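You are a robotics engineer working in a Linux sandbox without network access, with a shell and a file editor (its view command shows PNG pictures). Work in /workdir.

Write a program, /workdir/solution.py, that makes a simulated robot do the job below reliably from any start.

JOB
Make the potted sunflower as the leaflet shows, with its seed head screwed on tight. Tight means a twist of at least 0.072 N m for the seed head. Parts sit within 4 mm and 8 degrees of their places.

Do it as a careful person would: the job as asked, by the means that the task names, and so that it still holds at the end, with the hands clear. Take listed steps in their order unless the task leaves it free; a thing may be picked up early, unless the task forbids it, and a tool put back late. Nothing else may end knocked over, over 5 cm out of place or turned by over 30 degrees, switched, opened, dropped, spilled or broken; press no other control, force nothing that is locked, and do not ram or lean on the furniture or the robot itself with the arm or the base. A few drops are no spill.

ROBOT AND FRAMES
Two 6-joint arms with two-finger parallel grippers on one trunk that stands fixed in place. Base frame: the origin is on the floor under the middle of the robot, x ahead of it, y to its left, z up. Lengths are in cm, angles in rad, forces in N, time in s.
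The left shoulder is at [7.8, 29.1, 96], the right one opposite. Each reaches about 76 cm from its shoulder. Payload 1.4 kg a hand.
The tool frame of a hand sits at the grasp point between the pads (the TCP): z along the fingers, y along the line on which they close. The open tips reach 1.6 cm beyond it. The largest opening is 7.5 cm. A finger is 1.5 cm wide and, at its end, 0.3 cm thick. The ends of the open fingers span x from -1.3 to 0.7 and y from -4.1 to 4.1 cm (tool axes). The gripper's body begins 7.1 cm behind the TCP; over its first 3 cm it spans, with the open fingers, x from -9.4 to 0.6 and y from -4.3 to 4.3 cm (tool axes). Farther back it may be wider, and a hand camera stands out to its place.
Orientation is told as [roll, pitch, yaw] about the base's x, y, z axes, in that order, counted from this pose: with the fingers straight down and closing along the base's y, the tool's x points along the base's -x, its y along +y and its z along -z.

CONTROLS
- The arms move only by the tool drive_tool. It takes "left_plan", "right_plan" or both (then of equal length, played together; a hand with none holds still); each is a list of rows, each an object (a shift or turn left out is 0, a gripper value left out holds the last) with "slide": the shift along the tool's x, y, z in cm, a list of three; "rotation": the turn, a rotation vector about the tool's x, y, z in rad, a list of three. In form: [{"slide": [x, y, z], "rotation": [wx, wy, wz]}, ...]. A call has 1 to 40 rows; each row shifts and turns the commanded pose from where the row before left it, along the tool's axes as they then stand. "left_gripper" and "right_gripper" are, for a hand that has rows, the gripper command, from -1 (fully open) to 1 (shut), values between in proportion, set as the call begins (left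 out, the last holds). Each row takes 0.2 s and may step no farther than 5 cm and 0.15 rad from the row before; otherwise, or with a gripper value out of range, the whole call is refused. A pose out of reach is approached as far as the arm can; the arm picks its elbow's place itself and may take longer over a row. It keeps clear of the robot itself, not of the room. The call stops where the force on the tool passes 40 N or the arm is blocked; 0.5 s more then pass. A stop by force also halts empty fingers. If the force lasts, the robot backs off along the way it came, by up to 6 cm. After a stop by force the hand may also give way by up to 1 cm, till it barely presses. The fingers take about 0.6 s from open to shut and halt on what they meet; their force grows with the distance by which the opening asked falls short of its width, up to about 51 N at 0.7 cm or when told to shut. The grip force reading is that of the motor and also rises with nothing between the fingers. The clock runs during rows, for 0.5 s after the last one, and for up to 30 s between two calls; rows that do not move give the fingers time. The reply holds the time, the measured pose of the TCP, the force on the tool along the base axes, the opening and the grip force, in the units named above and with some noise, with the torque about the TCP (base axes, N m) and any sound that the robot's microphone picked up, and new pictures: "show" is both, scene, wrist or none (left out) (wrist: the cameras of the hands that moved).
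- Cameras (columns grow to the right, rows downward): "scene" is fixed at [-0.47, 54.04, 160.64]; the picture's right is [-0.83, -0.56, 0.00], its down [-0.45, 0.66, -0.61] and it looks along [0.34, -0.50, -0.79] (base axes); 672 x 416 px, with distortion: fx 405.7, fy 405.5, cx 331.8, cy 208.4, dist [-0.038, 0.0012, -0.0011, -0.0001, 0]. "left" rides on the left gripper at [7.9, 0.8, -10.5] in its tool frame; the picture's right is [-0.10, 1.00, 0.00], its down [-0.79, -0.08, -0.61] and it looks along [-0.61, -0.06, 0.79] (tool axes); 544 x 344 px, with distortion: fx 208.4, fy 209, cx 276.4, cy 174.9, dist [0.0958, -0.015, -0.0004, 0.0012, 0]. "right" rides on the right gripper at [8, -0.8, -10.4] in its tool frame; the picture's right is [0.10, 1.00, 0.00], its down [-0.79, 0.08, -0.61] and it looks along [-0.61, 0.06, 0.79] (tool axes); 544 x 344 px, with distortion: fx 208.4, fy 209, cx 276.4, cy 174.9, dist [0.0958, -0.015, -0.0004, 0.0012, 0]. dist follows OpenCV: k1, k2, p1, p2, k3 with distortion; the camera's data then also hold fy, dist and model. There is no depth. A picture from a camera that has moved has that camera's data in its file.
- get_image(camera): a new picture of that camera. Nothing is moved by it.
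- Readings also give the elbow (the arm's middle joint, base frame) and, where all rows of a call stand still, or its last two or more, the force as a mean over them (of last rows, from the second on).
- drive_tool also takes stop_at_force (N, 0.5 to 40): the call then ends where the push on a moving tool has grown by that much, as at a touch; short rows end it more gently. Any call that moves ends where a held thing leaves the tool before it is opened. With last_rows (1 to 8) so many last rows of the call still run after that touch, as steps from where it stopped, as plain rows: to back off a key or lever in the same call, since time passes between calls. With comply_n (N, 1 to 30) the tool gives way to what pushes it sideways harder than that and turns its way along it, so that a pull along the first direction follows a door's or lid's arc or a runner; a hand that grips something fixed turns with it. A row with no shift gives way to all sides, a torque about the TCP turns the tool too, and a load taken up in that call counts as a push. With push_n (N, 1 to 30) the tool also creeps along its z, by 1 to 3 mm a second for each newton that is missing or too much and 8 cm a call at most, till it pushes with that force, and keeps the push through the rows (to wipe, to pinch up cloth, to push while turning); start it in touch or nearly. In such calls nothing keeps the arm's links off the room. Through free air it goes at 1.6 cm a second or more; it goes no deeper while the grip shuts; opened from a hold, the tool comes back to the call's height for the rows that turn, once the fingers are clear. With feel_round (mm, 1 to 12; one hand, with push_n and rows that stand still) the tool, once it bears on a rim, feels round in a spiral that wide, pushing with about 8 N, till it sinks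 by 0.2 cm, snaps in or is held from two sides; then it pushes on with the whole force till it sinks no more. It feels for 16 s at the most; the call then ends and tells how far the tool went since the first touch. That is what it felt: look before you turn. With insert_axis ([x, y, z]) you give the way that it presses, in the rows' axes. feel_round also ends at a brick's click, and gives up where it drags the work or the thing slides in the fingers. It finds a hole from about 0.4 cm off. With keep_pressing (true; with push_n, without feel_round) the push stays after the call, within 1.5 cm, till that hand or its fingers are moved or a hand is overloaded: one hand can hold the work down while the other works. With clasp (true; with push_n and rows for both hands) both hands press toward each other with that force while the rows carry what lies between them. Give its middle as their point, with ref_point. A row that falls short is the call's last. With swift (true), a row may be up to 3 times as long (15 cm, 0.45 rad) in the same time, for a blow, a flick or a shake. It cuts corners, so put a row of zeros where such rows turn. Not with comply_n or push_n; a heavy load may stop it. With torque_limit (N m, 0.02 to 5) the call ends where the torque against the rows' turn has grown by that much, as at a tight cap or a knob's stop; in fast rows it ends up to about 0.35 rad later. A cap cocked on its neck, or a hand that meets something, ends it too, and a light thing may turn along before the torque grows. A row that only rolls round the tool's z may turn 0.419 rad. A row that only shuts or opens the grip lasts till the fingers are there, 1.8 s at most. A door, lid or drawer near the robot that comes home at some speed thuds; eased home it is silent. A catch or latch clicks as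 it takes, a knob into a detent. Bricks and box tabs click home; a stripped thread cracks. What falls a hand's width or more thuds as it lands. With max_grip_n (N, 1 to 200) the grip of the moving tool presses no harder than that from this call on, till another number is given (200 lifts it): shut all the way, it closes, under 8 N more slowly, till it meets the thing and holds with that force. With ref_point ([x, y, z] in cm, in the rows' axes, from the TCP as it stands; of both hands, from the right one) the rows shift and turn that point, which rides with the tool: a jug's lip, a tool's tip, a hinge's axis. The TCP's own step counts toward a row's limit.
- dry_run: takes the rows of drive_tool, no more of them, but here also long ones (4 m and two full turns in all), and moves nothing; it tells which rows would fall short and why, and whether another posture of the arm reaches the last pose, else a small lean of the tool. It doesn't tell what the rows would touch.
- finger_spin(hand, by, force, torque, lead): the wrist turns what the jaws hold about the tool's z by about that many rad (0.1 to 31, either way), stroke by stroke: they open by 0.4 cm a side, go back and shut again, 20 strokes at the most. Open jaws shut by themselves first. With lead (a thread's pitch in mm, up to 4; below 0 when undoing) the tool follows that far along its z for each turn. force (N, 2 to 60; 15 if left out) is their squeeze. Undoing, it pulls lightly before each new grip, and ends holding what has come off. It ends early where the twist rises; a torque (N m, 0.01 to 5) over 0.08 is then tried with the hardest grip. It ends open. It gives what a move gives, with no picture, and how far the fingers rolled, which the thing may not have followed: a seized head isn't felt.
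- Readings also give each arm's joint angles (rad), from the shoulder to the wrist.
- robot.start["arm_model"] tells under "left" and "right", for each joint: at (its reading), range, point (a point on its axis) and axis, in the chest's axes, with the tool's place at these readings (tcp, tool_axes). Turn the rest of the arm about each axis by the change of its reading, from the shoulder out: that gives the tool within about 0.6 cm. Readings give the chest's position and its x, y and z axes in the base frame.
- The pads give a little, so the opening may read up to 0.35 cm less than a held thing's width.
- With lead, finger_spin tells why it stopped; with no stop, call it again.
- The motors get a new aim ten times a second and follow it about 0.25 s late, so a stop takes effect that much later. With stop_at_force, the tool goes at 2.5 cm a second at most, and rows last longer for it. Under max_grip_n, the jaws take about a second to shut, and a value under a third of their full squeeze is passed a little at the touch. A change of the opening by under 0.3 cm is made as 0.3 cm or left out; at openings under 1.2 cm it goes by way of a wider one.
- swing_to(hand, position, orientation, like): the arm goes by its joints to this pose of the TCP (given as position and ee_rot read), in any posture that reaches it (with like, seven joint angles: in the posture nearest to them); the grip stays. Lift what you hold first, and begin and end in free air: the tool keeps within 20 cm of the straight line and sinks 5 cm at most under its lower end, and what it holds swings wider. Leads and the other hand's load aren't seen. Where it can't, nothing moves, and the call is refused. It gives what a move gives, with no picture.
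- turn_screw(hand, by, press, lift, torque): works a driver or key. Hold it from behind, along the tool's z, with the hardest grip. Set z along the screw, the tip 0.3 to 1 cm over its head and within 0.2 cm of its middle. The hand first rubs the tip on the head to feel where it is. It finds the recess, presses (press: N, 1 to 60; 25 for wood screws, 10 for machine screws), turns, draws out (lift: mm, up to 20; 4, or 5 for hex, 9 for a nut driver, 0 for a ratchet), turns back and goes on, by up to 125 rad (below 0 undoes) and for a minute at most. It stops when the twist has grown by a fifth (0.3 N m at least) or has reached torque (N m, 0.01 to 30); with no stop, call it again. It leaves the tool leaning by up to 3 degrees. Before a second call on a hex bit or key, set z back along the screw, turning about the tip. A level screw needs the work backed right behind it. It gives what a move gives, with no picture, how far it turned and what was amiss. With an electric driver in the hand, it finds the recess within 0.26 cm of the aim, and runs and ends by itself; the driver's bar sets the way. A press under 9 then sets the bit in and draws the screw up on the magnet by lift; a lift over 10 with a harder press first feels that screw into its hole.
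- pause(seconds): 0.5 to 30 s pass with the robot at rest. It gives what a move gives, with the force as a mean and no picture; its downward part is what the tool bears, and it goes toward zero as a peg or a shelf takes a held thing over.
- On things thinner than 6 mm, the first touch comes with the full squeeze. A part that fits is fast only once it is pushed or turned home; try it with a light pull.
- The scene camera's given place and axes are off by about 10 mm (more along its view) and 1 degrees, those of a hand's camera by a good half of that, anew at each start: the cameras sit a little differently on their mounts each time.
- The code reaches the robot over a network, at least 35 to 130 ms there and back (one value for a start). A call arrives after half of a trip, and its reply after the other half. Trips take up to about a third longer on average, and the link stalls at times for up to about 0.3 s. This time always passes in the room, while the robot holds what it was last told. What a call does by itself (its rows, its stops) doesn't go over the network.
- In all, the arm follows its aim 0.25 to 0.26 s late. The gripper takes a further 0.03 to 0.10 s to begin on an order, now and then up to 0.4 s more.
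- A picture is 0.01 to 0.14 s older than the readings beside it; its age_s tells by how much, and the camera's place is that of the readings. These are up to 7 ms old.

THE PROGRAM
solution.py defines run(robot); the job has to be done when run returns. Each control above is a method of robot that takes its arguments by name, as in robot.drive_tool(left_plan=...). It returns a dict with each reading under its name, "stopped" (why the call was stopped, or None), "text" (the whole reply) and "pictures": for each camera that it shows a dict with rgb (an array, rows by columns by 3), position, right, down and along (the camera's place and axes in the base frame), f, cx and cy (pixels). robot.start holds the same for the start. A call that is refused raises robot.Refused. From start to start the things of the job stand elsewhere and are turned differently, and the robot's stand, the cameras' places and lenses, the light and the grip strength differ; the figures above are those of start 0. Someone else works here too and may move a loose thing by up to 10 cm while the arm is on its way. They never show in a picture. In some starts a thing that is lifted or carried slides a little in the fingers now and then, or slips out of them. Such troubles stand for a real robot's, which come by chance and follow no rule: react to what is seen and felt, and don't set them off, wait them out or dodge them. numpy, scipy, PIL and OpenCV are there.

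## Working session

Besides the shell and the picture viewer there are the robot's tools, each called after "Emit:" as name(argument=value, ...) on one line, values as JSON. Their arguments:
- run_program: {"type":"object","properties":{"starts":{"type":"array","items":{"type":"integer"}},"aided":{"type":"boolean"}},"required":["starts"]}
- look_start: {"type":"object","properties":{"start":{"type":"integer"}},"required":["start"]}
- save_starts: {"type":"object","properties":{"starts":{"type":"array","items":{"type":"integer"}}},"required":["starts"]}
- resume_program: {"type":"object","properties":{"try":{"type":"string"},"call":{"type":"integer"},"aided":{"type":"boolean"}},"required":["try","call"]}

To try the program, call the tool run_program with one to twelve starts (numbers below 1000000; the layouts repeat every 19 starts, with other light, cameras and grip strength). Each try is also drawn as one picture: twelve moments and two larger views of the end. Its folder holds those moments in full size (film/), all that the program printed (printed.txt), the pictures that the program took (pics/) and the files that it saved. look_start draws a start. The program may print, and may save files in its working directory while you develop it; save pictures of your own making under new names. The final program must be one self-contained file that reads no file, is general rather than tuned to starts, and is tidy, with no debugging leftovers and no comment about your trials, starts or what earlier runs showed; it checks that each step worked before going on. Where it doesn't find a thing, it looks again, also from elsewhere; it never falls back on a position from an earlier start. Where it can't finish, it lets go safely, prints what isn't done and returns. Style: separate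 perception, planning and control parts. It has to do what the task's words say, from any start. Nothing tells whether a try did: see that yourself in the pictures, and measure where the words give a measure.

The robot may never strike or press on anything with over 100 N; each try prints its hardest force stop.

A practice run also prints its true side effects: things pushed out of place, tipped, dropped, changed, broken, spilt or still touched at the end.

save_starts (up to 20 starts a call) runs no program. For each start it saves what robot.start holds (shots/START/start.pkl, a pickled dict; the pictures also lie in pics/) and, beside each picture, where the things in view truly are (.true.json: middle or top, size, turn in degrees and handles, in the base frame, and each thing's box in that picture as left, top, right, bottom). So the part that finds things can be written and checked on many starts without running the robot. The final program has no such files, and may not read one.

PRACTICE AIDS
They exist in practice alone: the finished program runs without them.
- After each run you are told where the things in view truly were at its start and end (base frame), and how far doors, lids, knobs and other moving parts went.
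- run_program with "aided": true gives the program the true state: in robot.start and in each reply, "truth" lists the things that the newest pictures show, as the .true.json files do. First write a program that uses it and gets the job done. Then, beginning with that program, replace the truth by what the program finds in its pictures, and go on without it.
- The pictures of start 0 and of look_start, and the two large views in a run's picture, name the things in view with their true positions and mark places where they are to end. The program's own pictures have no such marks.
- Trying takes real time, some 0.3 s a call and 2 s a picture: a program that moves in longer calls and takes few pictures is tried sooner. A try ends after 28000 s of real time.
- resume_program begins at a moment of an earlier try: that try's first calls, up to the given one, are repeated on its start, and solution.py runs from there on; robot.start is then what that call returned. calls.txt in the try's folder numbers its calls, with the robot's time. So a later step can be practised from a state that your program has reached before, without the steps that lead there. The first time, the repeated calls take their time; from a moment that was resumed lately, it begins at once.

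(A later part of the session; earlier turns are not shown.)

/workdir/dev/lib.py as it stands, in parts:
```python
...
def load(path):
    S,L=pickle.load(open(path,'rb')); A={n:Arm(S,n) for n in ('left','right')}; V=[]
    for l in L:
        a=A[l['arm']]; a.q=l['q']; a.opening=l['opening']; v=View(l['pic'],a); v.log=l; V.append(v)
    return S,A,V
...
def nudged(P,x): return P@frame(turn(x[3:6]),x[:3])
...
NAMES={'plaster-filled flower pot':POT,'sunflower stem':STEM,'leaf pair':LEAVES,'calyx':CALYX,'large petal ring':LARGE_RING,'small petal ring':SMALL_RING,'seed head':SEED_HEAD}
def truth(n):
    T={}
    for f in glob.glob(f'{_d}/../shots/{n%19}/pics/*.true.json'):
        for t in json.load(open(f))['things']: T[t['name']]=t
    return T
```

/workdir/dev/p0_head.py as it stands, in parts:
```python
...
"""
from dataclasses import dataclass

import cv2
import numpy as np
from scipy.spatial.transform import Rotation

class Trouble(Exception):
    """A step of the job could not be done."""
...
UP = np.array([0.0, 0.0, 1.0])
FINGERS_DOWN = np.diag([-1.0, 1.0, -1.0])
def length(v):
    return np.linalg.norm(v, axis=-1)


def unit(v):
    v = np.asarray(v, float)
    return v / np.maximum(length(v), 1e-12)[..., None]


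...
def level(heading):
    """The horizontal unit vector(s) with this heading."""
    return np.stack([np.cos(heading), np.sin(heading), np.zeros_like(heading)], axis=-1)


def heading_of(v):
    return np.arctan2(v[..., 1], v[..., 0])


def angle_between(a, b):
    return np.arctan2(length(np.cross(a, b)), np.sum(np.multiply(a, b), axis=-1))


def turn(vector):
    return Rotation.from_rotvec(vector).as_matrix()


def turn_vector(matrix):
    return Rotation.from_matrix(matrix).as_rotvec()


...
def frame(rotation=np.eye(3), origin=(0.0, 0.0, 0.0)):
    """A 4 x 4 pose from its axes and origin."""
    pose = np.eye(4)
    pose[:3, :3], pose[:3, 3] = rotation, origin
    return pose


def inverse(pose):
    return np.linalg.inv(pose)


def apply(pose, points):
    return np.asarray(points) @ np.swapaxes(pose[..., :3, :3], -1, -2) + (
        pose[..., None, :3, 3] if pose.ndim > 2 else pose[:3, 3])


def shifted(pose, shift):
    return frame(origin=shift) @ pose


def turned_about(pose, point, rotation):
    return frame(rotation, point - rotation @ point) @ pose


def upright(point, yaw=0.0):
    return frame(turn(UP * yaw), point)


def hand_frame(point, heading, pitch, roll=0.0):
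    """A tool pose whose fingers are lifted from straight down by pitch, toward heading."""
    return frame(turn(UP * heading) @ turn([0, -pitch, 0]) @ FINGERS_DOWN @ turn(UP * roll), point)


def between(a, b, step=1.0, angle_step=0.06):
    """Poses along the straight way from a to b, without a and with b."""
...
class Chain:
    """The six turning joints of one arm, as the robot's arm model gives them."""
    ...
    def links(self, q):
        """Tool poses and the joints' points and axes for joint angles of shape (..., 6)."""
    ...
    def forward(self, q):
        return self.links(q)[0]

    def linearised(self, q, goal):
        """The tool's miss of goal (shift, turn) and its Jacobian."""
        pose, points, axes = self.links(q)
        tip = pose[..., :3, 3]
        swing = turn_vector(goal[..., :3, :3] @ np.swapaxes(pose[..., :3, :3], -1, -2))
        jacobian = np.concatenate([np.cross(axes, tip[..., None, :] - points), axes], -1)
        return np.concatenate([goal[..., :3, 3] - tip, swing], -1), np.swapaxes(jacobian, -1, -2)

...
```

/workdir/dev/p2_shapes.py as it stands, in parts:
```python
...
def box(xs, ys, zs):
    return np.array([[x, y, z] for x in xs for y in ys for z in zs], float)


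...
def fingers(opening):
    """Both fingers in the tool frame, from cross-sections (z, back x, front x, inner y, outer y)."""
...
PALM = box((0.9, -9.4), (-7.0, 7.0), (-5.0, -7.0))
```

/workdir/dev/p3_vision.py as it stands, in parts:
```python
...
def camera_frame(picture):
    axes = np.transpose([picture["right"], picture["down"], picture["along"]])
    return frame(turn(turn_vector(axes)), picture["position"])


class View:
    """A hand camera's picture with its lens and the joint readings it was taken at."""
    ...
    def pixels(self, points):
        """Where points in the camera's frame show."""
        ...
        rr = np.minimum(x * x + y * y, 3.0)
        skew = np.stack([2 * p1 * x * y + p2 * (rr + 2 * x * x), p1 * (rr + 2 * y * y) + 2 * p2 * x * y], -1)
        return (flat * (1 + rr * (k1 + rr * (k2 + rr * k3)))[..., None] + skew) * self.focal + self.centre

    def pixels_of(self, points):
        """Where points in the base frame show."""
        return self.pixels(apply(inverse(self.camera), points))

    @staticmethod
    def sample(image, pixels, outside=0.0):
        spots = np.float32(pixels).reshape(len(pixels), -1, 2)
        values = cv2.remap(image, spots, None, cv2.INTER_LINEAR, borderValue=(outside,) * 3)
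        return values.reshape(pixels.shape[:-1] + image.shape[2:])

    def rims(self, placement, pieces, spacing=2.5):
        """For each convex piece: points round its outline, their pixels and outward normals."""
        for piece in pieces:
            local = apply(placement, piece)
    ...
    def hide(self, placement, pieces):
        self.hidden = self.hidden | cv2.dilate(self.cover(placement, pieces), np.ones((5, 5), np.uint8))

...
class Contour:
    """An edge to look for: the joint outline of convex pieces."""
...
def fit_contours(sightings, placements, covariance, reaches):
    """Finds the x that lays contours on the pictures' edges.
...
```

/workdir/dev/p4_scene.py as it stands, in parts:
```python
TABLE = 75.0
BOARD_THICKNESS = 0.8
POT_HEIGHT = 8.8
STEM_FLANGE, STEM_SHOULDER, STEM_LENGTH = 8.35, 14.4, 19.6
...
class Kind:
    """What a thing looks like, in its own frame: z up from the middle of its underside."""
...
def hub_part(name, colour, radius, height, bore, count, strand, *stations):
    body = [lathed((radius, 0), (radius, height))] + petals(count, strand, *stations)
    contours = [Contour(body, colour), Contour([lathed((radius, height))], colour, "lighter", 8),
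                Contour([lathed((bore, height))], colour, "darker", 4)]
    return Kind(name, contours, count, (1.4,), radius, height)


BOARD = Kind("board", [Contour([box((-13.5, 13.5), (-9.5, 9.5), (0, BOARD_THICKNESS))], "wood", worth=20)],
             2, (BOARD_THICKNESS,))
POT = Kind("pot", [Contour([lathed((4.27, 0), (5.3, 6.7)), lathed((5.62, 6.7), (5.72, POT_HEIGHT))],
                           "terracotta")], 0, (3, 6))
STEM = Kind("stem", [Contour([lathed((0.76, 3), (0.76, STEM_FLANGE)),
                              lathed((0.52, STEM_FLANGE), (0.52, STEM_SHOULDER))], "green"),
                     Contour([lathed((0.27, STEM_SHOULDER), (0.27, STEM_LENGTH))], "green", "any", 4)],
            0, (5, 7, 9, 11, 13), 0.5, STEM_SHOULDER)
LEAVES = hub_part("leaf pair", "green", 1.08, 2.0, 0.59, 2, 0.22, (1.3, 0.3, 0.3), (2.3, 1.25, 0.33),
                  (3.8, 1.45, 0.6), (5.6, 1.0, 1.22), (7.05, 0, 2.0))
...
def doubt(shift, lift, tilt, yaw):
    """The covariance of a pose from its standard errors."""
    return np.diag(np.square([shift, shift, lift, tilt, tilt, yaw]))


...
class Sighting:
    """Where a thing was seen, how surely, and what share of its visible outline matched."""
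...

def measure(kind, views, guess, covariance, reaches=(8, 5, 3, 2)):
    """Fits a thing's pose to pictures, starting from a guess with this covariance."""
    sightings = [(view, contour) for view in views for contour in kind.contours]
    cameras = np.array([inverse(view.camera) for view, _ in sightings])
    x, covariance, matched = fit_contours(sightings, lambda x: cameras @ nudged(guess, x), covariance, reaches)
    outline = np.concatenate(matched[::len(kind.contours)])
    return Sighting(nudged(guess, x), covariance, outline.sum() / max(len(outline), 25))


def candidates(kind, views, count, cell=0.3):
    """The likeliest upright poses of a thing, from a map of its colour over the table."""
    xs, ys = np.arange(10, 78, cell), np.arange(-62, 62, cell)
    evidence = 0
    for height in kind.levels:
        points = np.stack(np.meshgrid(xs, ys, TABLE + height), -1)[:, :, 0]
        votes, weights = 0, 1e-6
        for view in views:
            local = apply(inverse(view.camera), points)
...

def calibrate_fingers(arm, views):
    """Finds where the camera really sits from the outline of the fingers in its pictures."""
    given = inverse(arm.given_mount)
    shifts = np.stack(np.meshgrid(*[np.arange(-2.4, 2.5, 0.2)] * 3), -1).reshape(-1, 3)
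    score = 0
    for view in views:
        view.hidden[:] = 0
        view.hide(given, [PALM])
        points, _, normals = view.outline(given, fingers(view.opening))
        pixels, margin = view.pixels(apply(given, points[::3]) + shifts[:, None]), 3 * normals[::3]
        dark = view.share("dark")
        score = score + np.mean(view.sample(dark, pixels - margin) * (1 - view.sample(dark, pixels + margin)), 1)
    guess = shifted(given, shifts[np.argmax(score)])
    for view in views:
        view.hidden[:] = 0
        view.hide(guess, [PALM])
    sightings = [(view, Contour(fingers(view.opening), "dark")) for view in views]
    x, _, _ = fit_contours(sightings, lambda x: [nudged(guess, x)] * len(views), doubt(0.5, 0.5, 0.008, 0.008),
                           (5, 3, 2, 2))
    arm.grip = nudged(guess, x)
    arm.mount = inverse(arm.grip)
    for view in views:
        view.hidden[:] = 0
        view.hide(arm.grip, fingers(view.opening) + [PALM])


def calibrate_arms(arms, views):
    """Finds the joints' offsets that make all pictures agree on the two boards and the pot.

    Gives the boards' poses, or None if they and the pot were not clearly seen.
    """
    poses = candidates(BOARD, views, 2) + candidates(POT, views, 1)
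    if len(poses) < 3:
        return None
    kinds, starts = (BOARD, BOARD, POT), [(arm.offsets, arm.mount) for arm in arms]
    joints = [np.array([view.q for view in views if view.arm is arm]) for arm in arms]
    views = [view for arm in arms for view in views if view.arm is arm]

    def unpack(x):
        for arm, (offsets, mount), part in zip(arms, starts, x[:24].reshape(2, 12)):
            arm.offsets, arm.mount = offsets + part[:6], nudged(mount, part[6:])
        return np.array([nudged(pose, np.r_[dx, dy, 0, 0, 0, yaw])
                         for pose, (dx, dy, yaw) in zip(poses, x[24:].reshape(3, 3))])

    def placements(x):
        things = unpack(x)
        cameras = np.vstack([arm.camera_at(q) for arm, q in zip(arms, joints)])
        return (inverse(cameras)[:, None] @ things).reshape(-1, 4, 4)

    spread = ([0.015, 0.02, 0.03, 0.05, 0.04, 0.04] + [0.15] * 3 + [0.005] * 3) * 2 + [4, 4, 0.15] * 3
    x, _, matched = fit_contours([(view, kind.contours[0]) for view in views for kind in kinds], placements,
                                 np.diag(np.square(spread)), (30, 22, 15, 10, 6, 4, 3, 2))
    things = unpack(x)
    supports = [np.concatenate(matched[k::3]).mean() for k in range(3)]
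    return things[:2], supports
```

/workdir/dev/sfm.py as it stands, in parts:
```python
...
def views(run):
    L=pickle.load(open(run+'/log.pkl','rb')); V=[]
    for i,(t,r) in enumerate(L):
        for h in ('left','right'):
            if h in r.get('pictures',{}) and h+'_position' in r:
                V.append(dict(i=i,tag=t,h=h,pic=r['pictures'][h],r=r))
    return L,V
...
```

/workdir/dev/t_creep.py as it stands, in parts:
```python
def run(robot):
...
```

View /workdir/v/a.png

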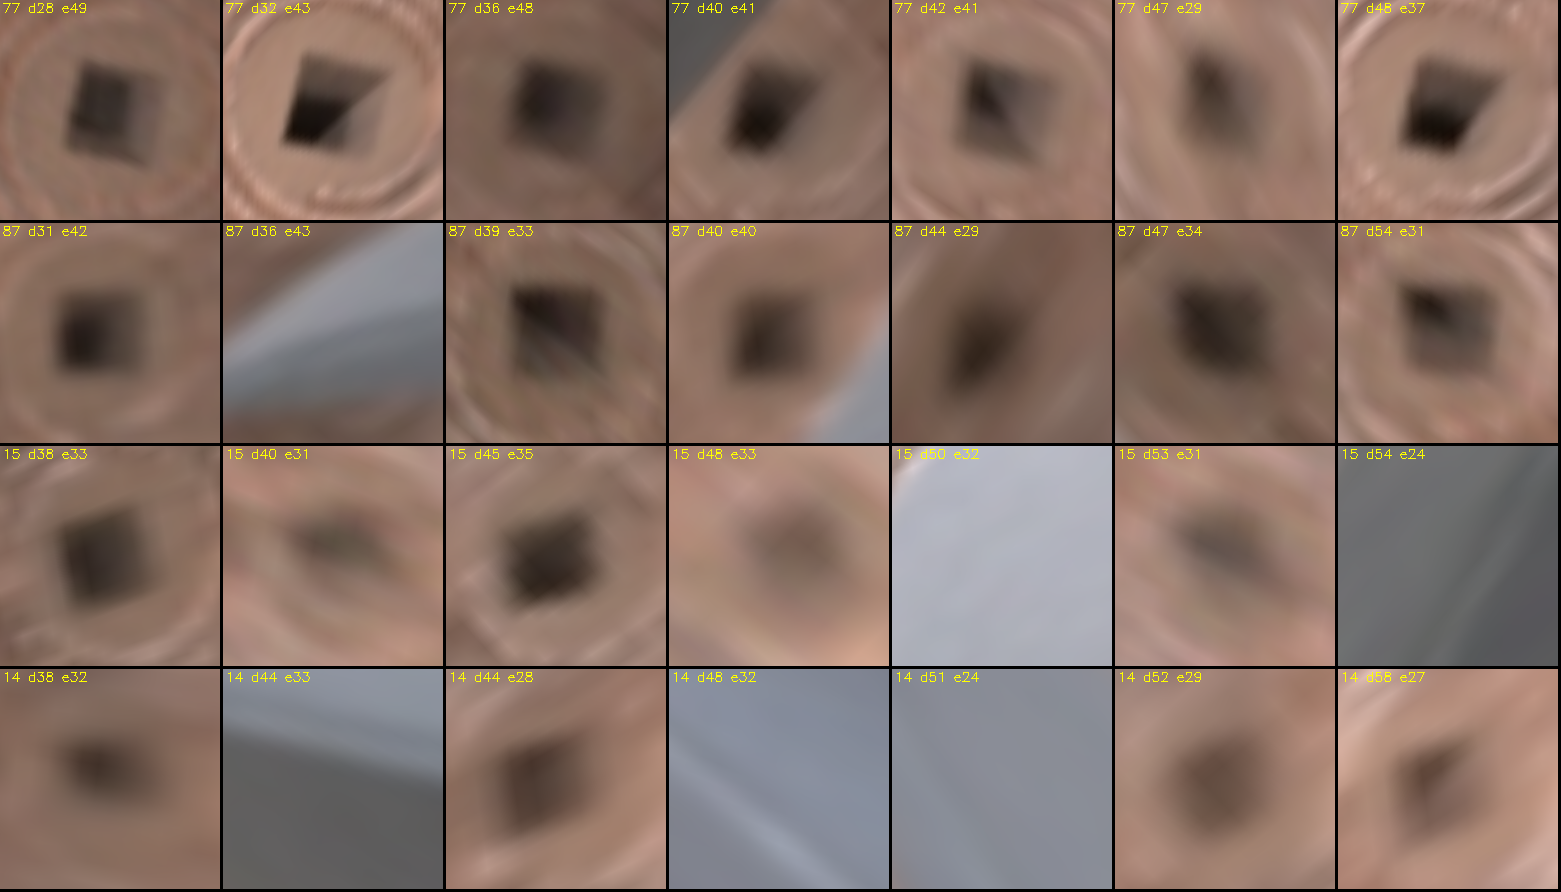

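```bash
cd /workdir/dev; cat > p5_control.py <<'E'
# ================================================================================ control

FULL_OPENING = 7.5
DEAD_BAND = np.array([0.006, 0.018, 0.015, 0.012, 0.009, 0.009])  # friction lag of each joint
SAG = np.array([0.0, 0.03, 0.0, 0.035, 0.03, 0.0]) / 30            # bend for each cm of lever
JOINT_MARGIN = np.array([0.05, 0.05, 0.25, 0.045, 0.05, 0.05])
SHOULDER, WRIST = 1, [3, 4]


class Slipped(Trouble):
    """What a hand held has left its fingers."""


class Arm:
    """One arm: its readings, its calibration and the aim that its motors were last given."""

    def __init__(self, start, name):
        self.name = name
        self.side = 1 if name == "left" else -1
        self.chain = Chain(start, name)
        self.base = self.chain.points[0]
        self.read(start)
        self.aim = self.q.copy()
        self.bias = np.zeros(6)          # aim minus angle, friction aside
        self.way = np.zeros(6)           # the way each joint was last driven
        self.offsets = np.zeros(6)       # true joint angles minus their readings
        self.given_mount = inverse(self.chain.forward(self.q)) @ camera_frame(start["pictures"][name])
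        self.mount = self.given_mount    # the camera, from the end of the chain
        self.grip = inverse(self.mount)  # the point between the pads, from the camera
        self.held_width = None

    def read(self, reply):
        """Takes in a reply; the finely read tool pose sharpens the rounded joint angles."""
        q = np.array(reply[self.name + "_joint angles"])[Chain.JOINTS]
        axes = Rotation.from_euler("xyz", reply[self.name + "_ee_rot"]).as_matrix() @ FINGERS_DOWN
        miss, jacobian = self.chain.linearised(q, frame(axes, reply[self.name + "_position"]))
        weight = np.array([100, 100, 100, 2000, 2000, 2000.0])
        system = np.vstack([jacobian * weight[:, None], 1000 * np.eye(6)])
        self.q = q + np.linalg.lstsq(system, np.r_[miss * weight, np.zeros(6)], rcond=None)[0]
        self.opening = reply[self.name + "_grip_width"]
        self.force = np.array(reply.get(self.name + "_mean force", reply[self.name + "_ft_force"]))
        self.moment = np.array(reply[self.name + "_moment"])

    def unread_turn(self, q):
        """How far the joints stand beyond their readings: offsets, and the bend under the hand's weight."""
        tool, points, axes = self.chain.links(q)
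        levers = (tool @ [-4, 0, -9, 1])[..., None, :3] - points
        return self.offsets + SAG * np.sum(np.cross(UP, levers) * axes, -1)

    def camera_at(self, q):
        return self.chain.forward(q + self.unread_turn(q)) @ self.mount

    def pose_at(self, q):
        return self.camera_at(q) @ self.grip

    @property
    def pose(self):
        return self.pose_at(self.q)

    def heading_to(self, point):
        return heading_of(np.asarray(point) - self.base)

    def solve(self, poses, seed=None):
        """Joint readings that put the fingers at these poses, and which poses are in reach."""
        goal = poses @ inverse(self.mount @ self.grip)
        seed = self.q if seed is None else seed
        shift = self.unread_turn(seed)
        q, arrived = self.chain.solve(goal, seed + shift, self.chain.low + JOINT_MARGIN + shift,
                                      self.chain.high - JOINT_MARGIN + shift)
        return q - self.unread_turn(q - shift), arrived

    def joints_for(self, poses):
        q, arrived = self.solve(poses)
        if not np.all(arrived):
            raise Trouble(f"a pose is out of the {self.name} arm's reach")
        return q

    def aims_for(self, path):
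        """Motor aims that lead each joint by its friction lag along a path of joint angles."""
        aims, at, aim = [], self.q.copy(), self.aim.copy()
        for q in path:
            moves = np.abs(q - at) > np.where(np.sign(q - at) == self.way, 0.001, 0.003)
            reverses = moves & (np.sign(q - at) != self.way)
            self.way = np.where(moves, np.sign(q - at), self.way)
            if not aims and reverses.any():
                aims.append(np.where(reverses, at + 0.7 * self.way * DEAD_BAND + self.bias, aim))
            aim = np.where(moves, q + self.way * DEAD_BAND + self.bias, aim)
            at = np.where(moves, q, at)
            aims.append(aim)
        return aims

    def rows_for(self, aims):
        """drive_tool rows that take the motors' aim through these joint angles."""
        poses = self.chain.forward(np.array([self.aim, *aims]))
        self.aim = np.array(aims[-1])
        return [{"slide": step[:3, 3].tolist(), "rotation": turn_vector(step[:3, :3]).tolist()}
                for step in inverse(poses[:-1]) @ poses[1:]]

    def within_row_limits(self, aims):
        """The same aims, with more put between those that lie too far apart for one row."""
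        corners = np.array([self.aim, *aims])
        poses = self.chain.forward(corners)
        steps = inverse(poses[:-1]) @ poses[1:]
        size = np.maximum(length(steps[:, :3, 3]) / 4.6, length(turn_vector(steps[:, :3, :3])) / 0.14)
        return [a + (b - a) * k / (count + 1) for a, b, count in zip(corners, corners[1:], size.astype(int))
                for k in range(1, count + 2)]

    def learn_lag(self):
        """After a move through free air, what a joint falls short by is added to its next aim."""
        seen = np.clip(self.aim - self.q - self.way * DEAD_BAND, -0.06, 0.06)
        self.bias += np.where(self.way != 0, np.where(np.abs(seen - self.bias) > 0.012, 0.9, 0.4), 0) * (
            seen - self.bias)


class Body:
    """Sends the calls to the robot and keeps both arms up to date."""

    def __init__(self, robot):
        self.robot = robot
        self.left, self.right = Arm(robot.start, "left"), Arm(robot.start, "right")
        self.arms = (self.left, self.right)

    def other(self, arm):
        return self.right if arm is self.left else self.left

    def play(self, aims, rest=1, **options):
        """Plays lists of motor aims together, one row an aim; tells whether all rows were run."""
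        aims = {arm: arm.within_row_limits(some) for arm, some in aims.items()}
        count = max(map(len, aims.values())) + rest
        aims = {arm: some + [some[-1]] * (count - len(some)) for arm, some in aims.items()}
        for first in range(0, count, 40):
            plans = {arm.name + "_plan": arm.rows_for(some[first:first + 40]) for arm, some in aims.items()}
            reply = self.robot.drive_tool(**plans, **options)
            for arm in self.arms:
                arm.read(reply)
            cut_short = bool(reply["stopped"]) or "out of reach" in reply["text"]
            if cut_short:
                for arm in aims:
                    arm.aim, arm.way = arm.q + arm.bias, np.zeros(6)
            for arm in self.arms:
                if arm.held_width is not None and arm.opening < arm.held_width - 0.5:
                    arm.held_width = None
                    raise Slipped(f"a part slipped out of the {arm.name} hand")
            if cut_short:
                return False
        return True

    def drive(self, paths, free=True, **options):
        """Follows paths of joint angles; a move through free air also teaches the joints' lag."""
        done = self.play({arm: arm.aims_for(path) for arm, path in paths.items()}, **options)
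        if done and free:
            for arm in paths:
                arm.learn_lag()
        return done

    def travel(self, routes, speed=3.0):
        """Moves by the joints through waypoints of joint angles, easing in and out."""
        paths = {}
        for arm, route in routes.items():
            corners = np.array([arm.q, *route])
            dense = np.vstack([np.linspace(a, b, 20, endpoint=False) for a, b in zip(corners, corners[1:])]
                              + [corners[-1]])
            steps = inverse(arm.chain.forward(dense[:-1])) @ arm.chain.forward(dense[1:])
            cost = np.maximum(length(steps[:, :3, 3]), 30 * length(turn_vector(steps[:, :3, :3])))
            along = np.r_[0, np.cumsum(cost + 1e-9)]
            count = int(np.ceil(1.5 * along[-1] / speed)) + 1
            share = np.arange(1, count + 1) / count
            share -= 0.6 * np.sin(2 * np.pi * share) / (2 * np.pi)
            paths[arm] = np.transpose([np.interp(share * along[-1], along, joint) for joint in dense.T])
        return self.drive(paths)

    def slide(self, arm, goal, speed=1.0, **options):
        """Moves the fingers in a straight line to goal."""
        return self.drive({arm: arm.joints_for(between(arm.pose, goal, speed))}, **options)

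    def trim(self, arm, point, shift, within=0.05, tries=7):
        """Moves a point that the hand carries by a small level shift; gives the shift that is left.

        Only the two wrist joints move.  They stick and slip, so each try backs them off and
        lets them run up to the mark again.
        """
        carried, goal = apply(inverse(arm.pose), point), point + shift
        lead = np.zeros(6)
        for attempt in range(tries + 1):
            point = apply(arm.pose, carried)
            miss = (goal - point) * [1, 1, 0]
            if length(miss) < within * (1 + 0.15 * attempt) or attempt == tries:
                return miss
            _, pivots, axes = arm.chain.links(arm.q)
            levers = np.cross(axes, point - pivots)
            turns, way = np.zeros(6), np.zeros(6)
            turns[WRIST] = np.linalg.solve(levers[WRIST, :2].T, miss[:2])
            way[WRIST] = -np.sign(levers[WRIST, 2] + 1e-9) if attempt == 0 else ways
            ways, moves = way[WRIST], np.abs(turns) * length(levers) > 0.5 * within
            mark = arm.q + turns
            back = np.where(moves, mark - way * (0.012 + DEAD_BAND) + arm.bias, arm.aim)
            self.play({arm: [back, np.where(moves, mark + way * DEAD_BAND + arm.bias + lead, arm.aim)]})
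            lead += 0.4 * moves * (mark - arm.q)
            arm.way = np.where(moves, way, arm.way)

    def dip_path(self, arm, point, depth, step=0.35):
        """Joint angles that lower a carried point by the shoulder alone, and how far it drifts for each cm."""
        _, pivots, axes = arm.chain.links(arm.q)
        lever = np.cross(axes[SHOULDER], point - pivots[SHOULDER])
        turns = np.linspace(0, -depth / lever[2], int(abs(depth) / step) + 2)[1:]
        return arm.q + np.outer(turns, np.eye(6)[SHOULDER]), -lever / lever[2] * [1, 1, 0]

    def dip(self, arm, point, depth):
        """Lowers the hand along an arc that the other joints' friction keeps exact."""
        return self.drive({arm: self.dip_path(arm, point, depth)[0]}, free=False)

    def set_opening(self, openings, squeeze=200):
        commands = {arm.name + "_gripper": float(np.clip(1 - 2 * opening / FULL_OPENING, -1, 1))
                    for arm, opening in openings.items()}
        for arm in openings:
            arm.held_width = None
        self.play({arm: [arm.aim] for arm in openings}, rest=3, max_grip_n=squeeze, **commands)

    def look(self, arm):
        """A new picture, in which both hands are marked as hiding what lies behind them."""
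        view = View(self.robot.get_image(camera=arm.name)["pictures"][arm.name], arm)
        view.hide(arm.grip, fingers(arm.opening) + [PALM])
        other = self.other(arm)
        view.hide(inverse(view.camera) @ other.pose, fingers(other.opening) + HAND_BODY)
        return view
E
cat >> p2_shapes.py <<'E'
HAND_BODY = [box((0.6, -9.4), (-4.3, 4.3), (-6.0, -10.0)), box((-1.0, -8.0), (-3.5, 3.5), (-10.0, -25.0)),
             box((6.5, 9.5), (-2.0, 2.0), (-10.0, -13.0))]
E
python - <<'E'
s=open('p4_scene.py').read()
a=s.index('def measure(kind'); b=s.index('def candidates(')
s=s[:a]+'''def measure_together(things, views, slack, reaches=(8, 5, 3, 2)):
    """Fits the poses of things, given as {kind: rough Sighting}, to pictures.

    The first view's camera is taken as it reads; each other one may shift within the covariance slack.
    """
    sightings = [(view, contour) for view in views for kind in things for contour in kind.contours]
    owners = np.array([k for k, kind in enumerate(things) for _ in kind.contours])
    starts = [thing.pose for thing in things.values()] + [view.camera for view in views[1:]]
    first, count = views[0].camera, len(things)

    def placements(x):
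        poses = np.array([nudged(pose, part) for pose, part in zip(starts, x.reshape(-1, 6))])
        return (inverse(np.array([first, *poses[count:]]))[:, None] @ poses[owners]).reshape(-1, 4, 4)

    prior = block_diag(*[thing.covariance for thing in things.values()], *[slack] * (len(views) - 1))
    x, covariance, matched = fit_contours(sightings, placements, prior, reaches)
    found = {}
    for k, kind in enumerate(things):
        outline = np.concatenate(matched[np.argmax(owners == k)::len(owners)])
        part = slice(6 * k, 6 * k + 6)
        found[kind] = Sighting(nudged(starts[k], x[part]), covariance[part, part],
                               outline.sum() / max(len(outline), 25))
    return found


def measure(kind, views, guess, covariance, reaches=(8, 5, 3, 2)):
    """Fits one thing's pose to pictures, starting from a guess with this covariance."""
    return measure_together({kind: Sighting(guess, covariance)}, views, doubt(0.15, 0.1, 0.003, 0.003),
                            reaches)[kind]


'''+s[b:]
s=s.replace('''LEAVES = hub_part(''','''POT_HOLE = Kind("hole", [Contour([box((-0.8, 0.8), (-0.8, 0.8), (SOIL_HEIGHT,))], "brown", "darker", 10),
                         POT.contours[0]], 4, ())
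LEAVES = hub_part(''').replace("POT_HEIGHT = 8.8","POT_HEIGHT, SOIL_HEIGHT = 8.8, 8.4")
s=s.replace('''def calibrate_fingers(''','''def search(kind, views):
    """Looks for a loose thing all over the table; gives its best Sighting, or None."""
    standing = kind in (POT, STEM)
    lift = 0.0 if kind is POT else BOARD_THICKNESS
    covariance = doubt(1, 0.15, 0.01, 0.01) if standing else doubt(1, 0.5, 0.2, 0.1)
    found = []
    for pose in candidates(kind, views, 3):
        near = sorted(views, key=lambda view: -view.prominence(pose[:3, 3] + UP * np.mean(kind.levels)))[:4]
        found.append(measure(kind, near, shifted(pose, UP * lift), covariance))
    found = [sighting for sighting in found if sighting.support > 0.45]
    return max(found, key=lambda sighting: sighting.support, default=None)


def calibrate_fingers(''')
s=s.replace('''    supports = [np.concatenate(matched[k::3]).mean() for k in range(3)]
    return things[:2], supports
''','''    return things[:2] if min(np.concatenate(matched[k::3]).mean() for k in range(3)) > 0.45 else None
''').replace("kinds, starts = (BOARD, BOARD, POT), [(arm.offsets, arm.mount) for arm in arms]","kinds, starts = (BOARD, BOARD, POT), [(arm.offsets, inverse(arm.grip)) for arm in arms]")
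open('p4_scene.py','w').write(s)
s=open('p3_vision.py').read()
s=s.replace('''    @staticmethod
    def sample(''','''    def prominence(self, point):
        """How large a thing at this point would show; 0 where it is hidden or out of the picture."""
        local = apply(inverse(self.camera), point + 2 * np.vstack([np.eye(3), -np.eye(3)]))
        shows = (self.sample(self.hidden, self.pixels(local), 255) < 128) & (local[:, 2] > 1)
        return np.mean(shows / length(local))

    @staticmethod
    def sample(''')
open('p3_vision.py','w').write(s)
s=open('p0_head.py').read()
s=s.replace("from scipy.spatial.transform","from scipy.linalg import block_diag\nfrom scipy.spatial.transform").replace("from dataclasses import dataclass\n","from dataclasses import dataclass\nfrom itertools import product\n")
open('p0_head.py','w').write(s)
E
cat > p6_plan.py <<'E'
# =============================================================================== planning

FINGER_CORNER = np.array([0.6, 0.0, 1.6])  # the lowest point of a finger that is lifted forward
STEM_SEAT = 5.4                            # height of the planted stem's foot over the table
PLATFORM = (upright([2.0, 0.0, 79.0]), (15.5, 46.0), 0.0, 7.5)


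def hand_spheres(opening):
    """Spheres (x, y, z, radius) that fill the hand, in the tool frame."""
    finger = np.array([[0.0, 0.1, 0.8, 0.6], [-0.8, 0.2, -0.6, 1.3], [-0.4, 0.6, -2.6, 1.2],
                       [-2.8, 0.3, -2.8, 1.4], [-0.7, 1.2, -4.8, 1.6], [-3.8, 0.6, -4.8, 1.6],
                       [-7.4, 1.0, -6.6, 1.8]]) + [0, opening / 2, 0, 0]
    palm = [[x, y, -8.8, 2.2] for x in (-1.3, -4.4, -7.5) for y in (-2.8, 0, 2.8)]
    rest = [[-4.4, 0, -12.5, 3.6], [-4.4, 0, -17, 4.8], [4, 0, -11.5, 1.8], [8, 0, -11.2, 2.1]]
    return np.vstack([finger, finger * [1, -1, 1, 1], palm, rest])


def blocks_of(kind, pose):
    """Upright rounded blocks (pose, half sizes, corner radius, height) that hold a thing."""
    if kind is POT:
        return [(pose, (0, 0), 5.0, 6.7), (shifted(pose, 6.7 * UP), (0, 0), 5.72, POT_HEIGHT - 6.7)]
    if kind is STEM:
        return [(pose, (0, 0), 0.8, STEM_SHOULDER), (pose, (0, 0), 0.3, STEM_LENGTH)]
    x, y, z = np.abs(np.vstack(kind.pieces)).max(0)
    return [(pose, (x - y, 0), y, z)] if kind is LEAVES else [(pose, (0, 0), x, z)]


def gaps(spheres, blocks):
    """The least distance from each set of spheres, of shape (..., count, 4), to any block."""
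    least = np.inf
    for pose, halves, radius, height in blocks:
        local = apply(inverse(pose), spheres[..., :3])
        side = length(np.maximum(np.abs(local[..., :2]) - halves, 0)) - radius - 1e-3
        end = np.abs(local[..., 2] - height / 2) - height / 2
        distance = np.hypot(np.maximum(side, 0), np.maximum(end, 0)) + np.minimum(np.maximum(side, end), 0)
        least = np.minimum(least, np.min(distance - spheres[..., 3], -1))
    return least


class Scene:
    """What is known of the things: where they were last seen, and which a hand holds."""

    def __init__(self):
        self.boards = []
        self.fixtures = [PLATFORM, (upright([50.0, 0.0, TABLE - 5]), (80.0, 90.0), 0.0, 5.0)]
        self.seen = {}   # kind: Sighting
        self.held = {}   # arm: (kind, its pose in the tool frame)

    def blocks(self, ignoring=()):
        boards = [(pose, (13.5, 9.5), 0.0, BOARD_THICKNESS) for pose in self.boards]
        return self.fixtures + boards + [block for kind, thing in self.seen.items() if kind not in ignoring
                                         for block in blocks_of(kind, thing.pose)]


class Planner:
    """Chooses poses and routes that are in reach and clear of the things and of the other arm."""

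    def __init__(self, body, scene):
        self.body, self.scene = body, scene

    def spheres(self, arm, q, opening=None, loaded=True):
        """Spheres that fill the forearm, the hand and what it holds, at these joint angles."""
        local = hand_spheres(arm.opening if opening is None else opening)
        if loaded and arm in self.scene.held:
            kind, pose = self.scene.held[arm]
            corners = np.vstack(kind.pieces)
            axis = np.outer(np.linspace(0, STEM_LENGTH if kind is STEM else kind.height, 14), UP)
            points = apply(pose, np.vstack([corners[::len(corners) // 29], axis]))
            local = np.vstack([local, np.c_[points, np.full(len(points), 0.4)]])
        pivots = arm.chain.links(q + arm.offsets)[1]
        forearm = [pivots[..., 3, :] + share * (pivots[..., 2, :] - pivots[..., 3, :]) for share in (0, 0.25, 0.5)]
        centres = np.concatenate([apply(arm.pose_at(q), local[:, :3]), np.stack(forearm, -2)], -2)
        radii = np.broadcast_to(np.r_[local[:, 3], 5, 5, 5], centres.shape[:-1])
        return np.concatenate([centres, radii[..., None]], -1)

    def clearance(self, arm, q, ignoring=(), opening=None, other_q=None, loaded=True):
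        """The arm's least distance from the things and the other arm, for each row of q."""
        own = self.spheres(arm, q, opening, loaded)
        other = self.body.other(arm)
        theirs = self.spheres(other, other.q if other_q is None else other_q)
        apart = (length(own[..., :, None, :3] - theirs[..., None, :, :3])
                 - own[..., :, None, 3] - theirs[..., None, :, 3])
        return np.minimum(gaps(own, self.scene.blocks(ignoring)), apart.min((-1, -2)) - 0.5)

    def rate(self, arm, poses, ignoring=(), **options):
        """Joint angles for poses, their clearance (below 0 if out of reach) and the joints' spare travel."""
        seed = np.zeros(poses.shape[:-2] + (6,)) + [0, 0.5, 1.4, 1.0, 1.57, 0]
        seed[..., 0] = arm.heading_to(poses[..., :3, 3])
        q, arrived = arm.solve(poses, seed)
        room = np.full(arrived.shape, -9.0)
        if arrived.any():
            room[arrived] = self.clearance(arm, q[arrived], ignoring, **options)
        spare = np.minimum(q - arm.chain.low, arm.chain.high - q) - JOINT_MARGIN
        return q, room, spare.min(-1)

    def route(self, arm, goal, ignoring=()):
        """Waypoints of joint angles to goal: straight there, or by way of poses higher up and farther back."""
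        ends = np.array([arm.q, goal])
        tight = np.minimum(self.clearance(arm, ends, ignoring), 2.5)
        tips = arm.pose_at(ends)[:, :3, 3]

        def legs(starts, stops):
            """For each leg: its length, plus a price for coming near things."""
            q = np.linspace(starts, stops, 16, axis=1)
            points = arm.pose_at(q)[..., :3, 3]
            wanted = np.minimum(2.5, np.min(tight + 0.2 * length(points[..., None, :] - tips), -1))
            short = np.max(wanted - self.clearance(arm, q, ignoring), -1).clip(0)
            return length(np.diff(points, axis=1)).sum(-1) + 8 * length(stops - starts) + 40 * short, short

        price, short = legs(ends[:1], ends[1:])
        if short[0] < 0.25:
            return [goal]
        options = [(price[0], short[0], [goal])]
        vias = []
        for q, pose in zip(ends, arm.pose_at(ends)):
            back = -level(arm.heading_to(pose[:3, 3]))
            shifts = [rise * UP + retreat * back for rise, retreat in
                      ((5, 0), (12, 0), (2, 7), (8, 8), (18, 6), (8, 16), (22, 16), (0, 13))]
            vias.append(arm.solve(np.array([shifted(pose, shift) for shift in shifts]), q)[0])
        first, last = np.vstack([ends[:1], vias[0]]), np.vstack([ends[1:], vias[1]])
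        out, home = legs(ends[[0] * len(first)], first), legs(last, ends[[1] * len(last)])
        for i, via in enumerate(first):
            if out[1][i] < 1.5:
                across = legs(np.tile(via, (len(last), 1)), last)
                options += [(out[0][i] + across[0][j] + home[0][j], max(out[1][i], across[1][j], home[1][j]),
                             [via, last[j], goal]) for j in range(len(last))]
        _, short, waypoints = min(options, key=lambda option: option[0])
        if short > 1.8:
            raise Trouble(f"there is no clear way for the {arm.name} arm")
        return waypoints

    def camera_poses(self, arm, point, azimuths, distances, elevations, sides, rises):
        """Tool poses whose camera has point that far to the side of, and above, the middle of its view."""
        poses = []
        for azimuth, distance, elevation, side, rise in product(azimuths, distances, elevations, sides, rises):
            pose = hand_frame(0.0, azimuth + side, 0.914 - elevation - rise)
            camera = point + distance * (np.sin(elevation) * UP - np.cos(elevation) * level(azimuth))
            poses.append(shifted(pose, camera - apply(pose, inverse(arm.grip)[:3, 3])))
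        return np.array(poses)

    def best(self, arm, poses, merits, ignoring=(), least_room=1.0, **options):
        """The joint angles of the pose with the most merit and room, or None."""
        q, room, spare = self.rate(arm, poses, ignoring, **options)
        score = np.where(room > least_room, merits + 0.3 * np.minimum(room, 3) + 2 * np.minimum(spare, 0.15), -np.inf)
        return q[np.argmax(score)] if np.isfinite(score.max()) else None

    def overlook(self, arm, point, distance):
        """Joint angles that look down on point from about this distance, with shut fingers out of the way."""
        azimuths = arm.heading_to(point) + np.linspace(-0.9, 0.9, 7)
        poses = self.camera_poses(arm, point, azimuths, distance * np.array([1, 1.2, 1.5]), (0.6, 0.8, 1.0),
                                  (0,), (-0.35,))
        sight = apply(poses, inverse(arm.grip)[None, :3, 3])[:, 0] - point
        return self.best(arm, poses, 2 * unit(sight)[:, 2] - 3 * length(sight) / distance, least_room=2.0)

    def watch(self, arm, point, elevation, holder_q):
        """Joint angles from which this arm sees point from the side of the other one."""
        holder = self.body.other(arm)
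        across = unit((holder.camera_at(holder_q)[:3, 3] - point) * [1, 1, 0])
        azimuths = arm.heading_to(point) + np.linspace(-0.6, 0.9, 7) * -arm.side
        poses = self.camera_poses(arm, point, azimuths, (16, 18, 21, 25), elevation + np.array([-0.15, 0, 0.15]),
                                  (-0.5, 0.5), (0.0,))
        sight = apply(poses, inverse(arm.grip)[None, :3, 3])[:, 0] - point
        apart = angle_between(sight * [1, 1, 0], across)
        merits = 4 * np.sin(apart) - 0.2 * length(sight) - 2 * np.abs(np.arcsin(unit(sight)[:, 2]) - elevation)
        return self.best(arm, poses, merits, least_room=2.0, other_q=holder_q, opening=0.0)

    def work_spot(self):
        """A free place between the boards where both arms reach over the top of the stem."""
        pot = self.scene.seen[POT].point
        corners = [apply(pose, box((-13.5, 13.5), (-9.5, 9.5), (0,))) for pose in self.scene.boards]
        front = np.mean([np.sort(points[:, 0])[:2].mean() for points in corners])
        spots = np.vstack([pot, [[x, y, TABLE] for x in np.arange(max(front + 3.5, 34), pot[0] - 2)
                                 for y in pot[1] + np.arange(-10, 11) if abs(y - pot[1]) < 0.6 * (pot[0] - x)]
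                           or np.zeros((0, 3))])
        track = np.linspace(np.tile(pot, (len(spots), 1)), spots, 8, axis=1) + 0.8 * UP
        blocks = self.scene.blocks([POT])[len(self.scene.fixtures):]
        room = gaps(np.concatenate([track, np.full(track.shape[:2] + (1,), 4.6)], -1)[:, 1:], blocks)
        reach = np.max([length((spots - arm.base)[:, :2]) for arm in self.body.arms], 0)
        cost = np.maximum(reach, 46) + 0.15 * length(spots - pot) + 1.5 * np.maximum(3 - room, 0)
        cost[1:] += np.where(room[1:] < 0.7, np.inf, 2.0)
        return spots[np.argmin(cost)]

    def hooks(self, arm, spot):
        """Tool poses (ready, engaged) that lay the shut fingers' backs against the pot's far flank."""
        pot = self.scene.seen[POT].point
        pull = heading_of(pot - spot)
        engaged, ready, merits = [], [], []
        for slant, pitch, roll, height in product((0.55, 0.7, 0.85), (0.6, 0.8, 1.0, 1.2), (0.3, 0.7, 1.1, 1.5),
                                                  (4.0, 5.2)):
            flank = 0.5 * pull - arm.side * slant
            pose = hand_frame(0.0, 0.0, pitch, arm.side * roll)
            outer = unit([-0.3 * roll / 1.5, 0, 0] + np.array([0, 0, 0]) + 1e-9) * 0
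            pose = turned_about(pose, np.zeros(3), turn(UP * (flank - arm.side * (1.5 - roll) * 0.25)))
            outward = level(flank + arm.side * np.pi / 2)
            pose = shifted(pose, pot + height * UP + (4.27 + 0.154 * height + 0.6) * outward)
            engaged.append(pose)
            ready.append(shifted(pose, 2.0 * outward + 2.0 * UP - 5 * level(flank)))
            merits.append(-2 * abs(slant - 0.75) - 0.2 * height)
        engaged, ready = np.array(engaged), np.array(ready)
        hand = hand_spheres(0.0)
        hand = hand[hand[:, 2] < -2]
        placed = np.concatenate([apply(engaged, hand[:, :3]), np.broadcast_to(hand[:, 3:], (len(engaged), len(hand), 1))], -1)
        off_pot = gaps(placed, blocks_of(POT, self.scene.seen[POT].pose))
        track = np.array([ready] + [[shifted(pose, share * (spot - pot)) for pose in engaged]
                                    for share in np.linspace(0, 1.05, 6)])
        _, room, spare = self.rate(arm, track, [POT], opening=0.0)
        room, spare = room.min(0), spare.min(0)
        score = np.where((room > 0.5) & (off_pot > -0.1), np.array(merits) + 0.5 * np.minimum(room, 2.5)
                         + np.minimum(off_pot, 0.6) + 2 * np.minimum(spare, 0.15), -np.inf)
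        choice = np.argmax(score)
        return (ready[choice], engaged[choice]) if np.isfinite(score[choice]) else None
E
cat >> lib.py <<'E'
class FakeRobot:
    def __init__(s,n): s.start=pickle.load(open(f'{_d}/../shots/{n}/start.pkl','rb'))
def world(n):
    b=Body(FakeRobot(n)); sc=Scene(); T=truth(n)
    for name,k in NAMES.items():
        t=T[name]; sc.seen[k]=Sighting(upright([*t['centre'][:2],max(t['foot_top_z'][0],t['centre'][2]-t['size'][2]/2)],np.radians(t['yaw'])),np.eye(6))
    sc.boards=[upright([*T[k]['centre'][:2],75],np.radians(T[k]['yaw'])) for k in ('petal board','stem board')]
    for a in b.arms: a.q=a.joints_for(hand_frame([26,a.side*30,102],0,0.3)); a.opening=0
    return b,sc,Planner(b,sc)
def hpr(P):
    z=P[:3,2]; h=heading_of(z); p=np.arccos(-z[2]); R=hand_frame(0.,h,p)[:3,:3].T@P[:3,:3]; return np.round([h,p,np.arctan2(R[1,0],R[0,0])],2)
E
cat > t.py <<'E'
from lib import *
for n in range(19):
    b,sc,pl=world(n); t=time.time(); s=pl.work_spot(); p=sc.seen[POT].point
    r=[pl.hooks(a,s) for a in b.arms] if length(s-p)>0.1 else []
    print(n,p[:2],s[:2],[round(length((s-a.base)[:2])) for a in b.arms],[None if x is None else (hpr(x[1]).tolist(),round(x[1][2,3])) for x in r],'%.1f'%(time.time()-t))
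E
python t.py
```

```text
Traceback (most recent call last):
  File "/workdir/dev/t.py", line 4, in <module>
    r=[pl.hooks(a,s) for a in b.arms] if length(s-p)>0.1 else []
       ~~~~~~~~^^^^^
  File "/workdir/dev/p6_plan.py", line 206, in hooks
    _, room, spare = self.rate(arm, track, [POT], opening=0.0)
                     ~~~~~~~~~^^^^^^^^^^^^^^^^^^^^^^^^^^^^^^^^
  File "/workdir/dev/p6_plan.py", line 89, in rate
    q, arrived = arm.solve(poses, seed)
                 ~~~~~~~~~^^^^^^^^^^^^^
  File "/workdir/dev/p5_control.py", line 68, in solve
    q, arrived = self.chain.solve(goal, seed + shift, self.chain.low + JOINT_MARGIN + shift,
                 ~~~~~~~~~~~~~~~~^^^^^^^^^^^^^^^^^^^^^^^^^^^^^^^^^^^^^^^^^^^^^^^^^^^^^^^^^^^
  File "/workdir/dev/p0_head.py", line 154, in solve
    miss, jacobian = self.linearised(q, goal)
                     ~~~~~~~~~~~~~~~^^^^^^^^^
  File "/workdir/dev/p0_head.py", line 145, in linearised
    swing = turn_vector(goal[..., :3, :3] @ np.swapaxes(pose[..., :3, :3], -1, -2))
  File "/workdir/dev/p0_head.py", line 57, in turn_vector
    return Rotation.from_matrix(matrix).as_rotvec()
           ~~~~~~~~~~~~~~~~~~~~^^^^^^^^
  File "scipy/spatial/transform/_rotation.pyx", line 1128, in scipy.spatial.transform._rotation.Rotation.from_matrix
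ValueError: Expected `matrix` to have shape (3, 3) or (N, 3, 3), got (7, 96, 3, 3)
```

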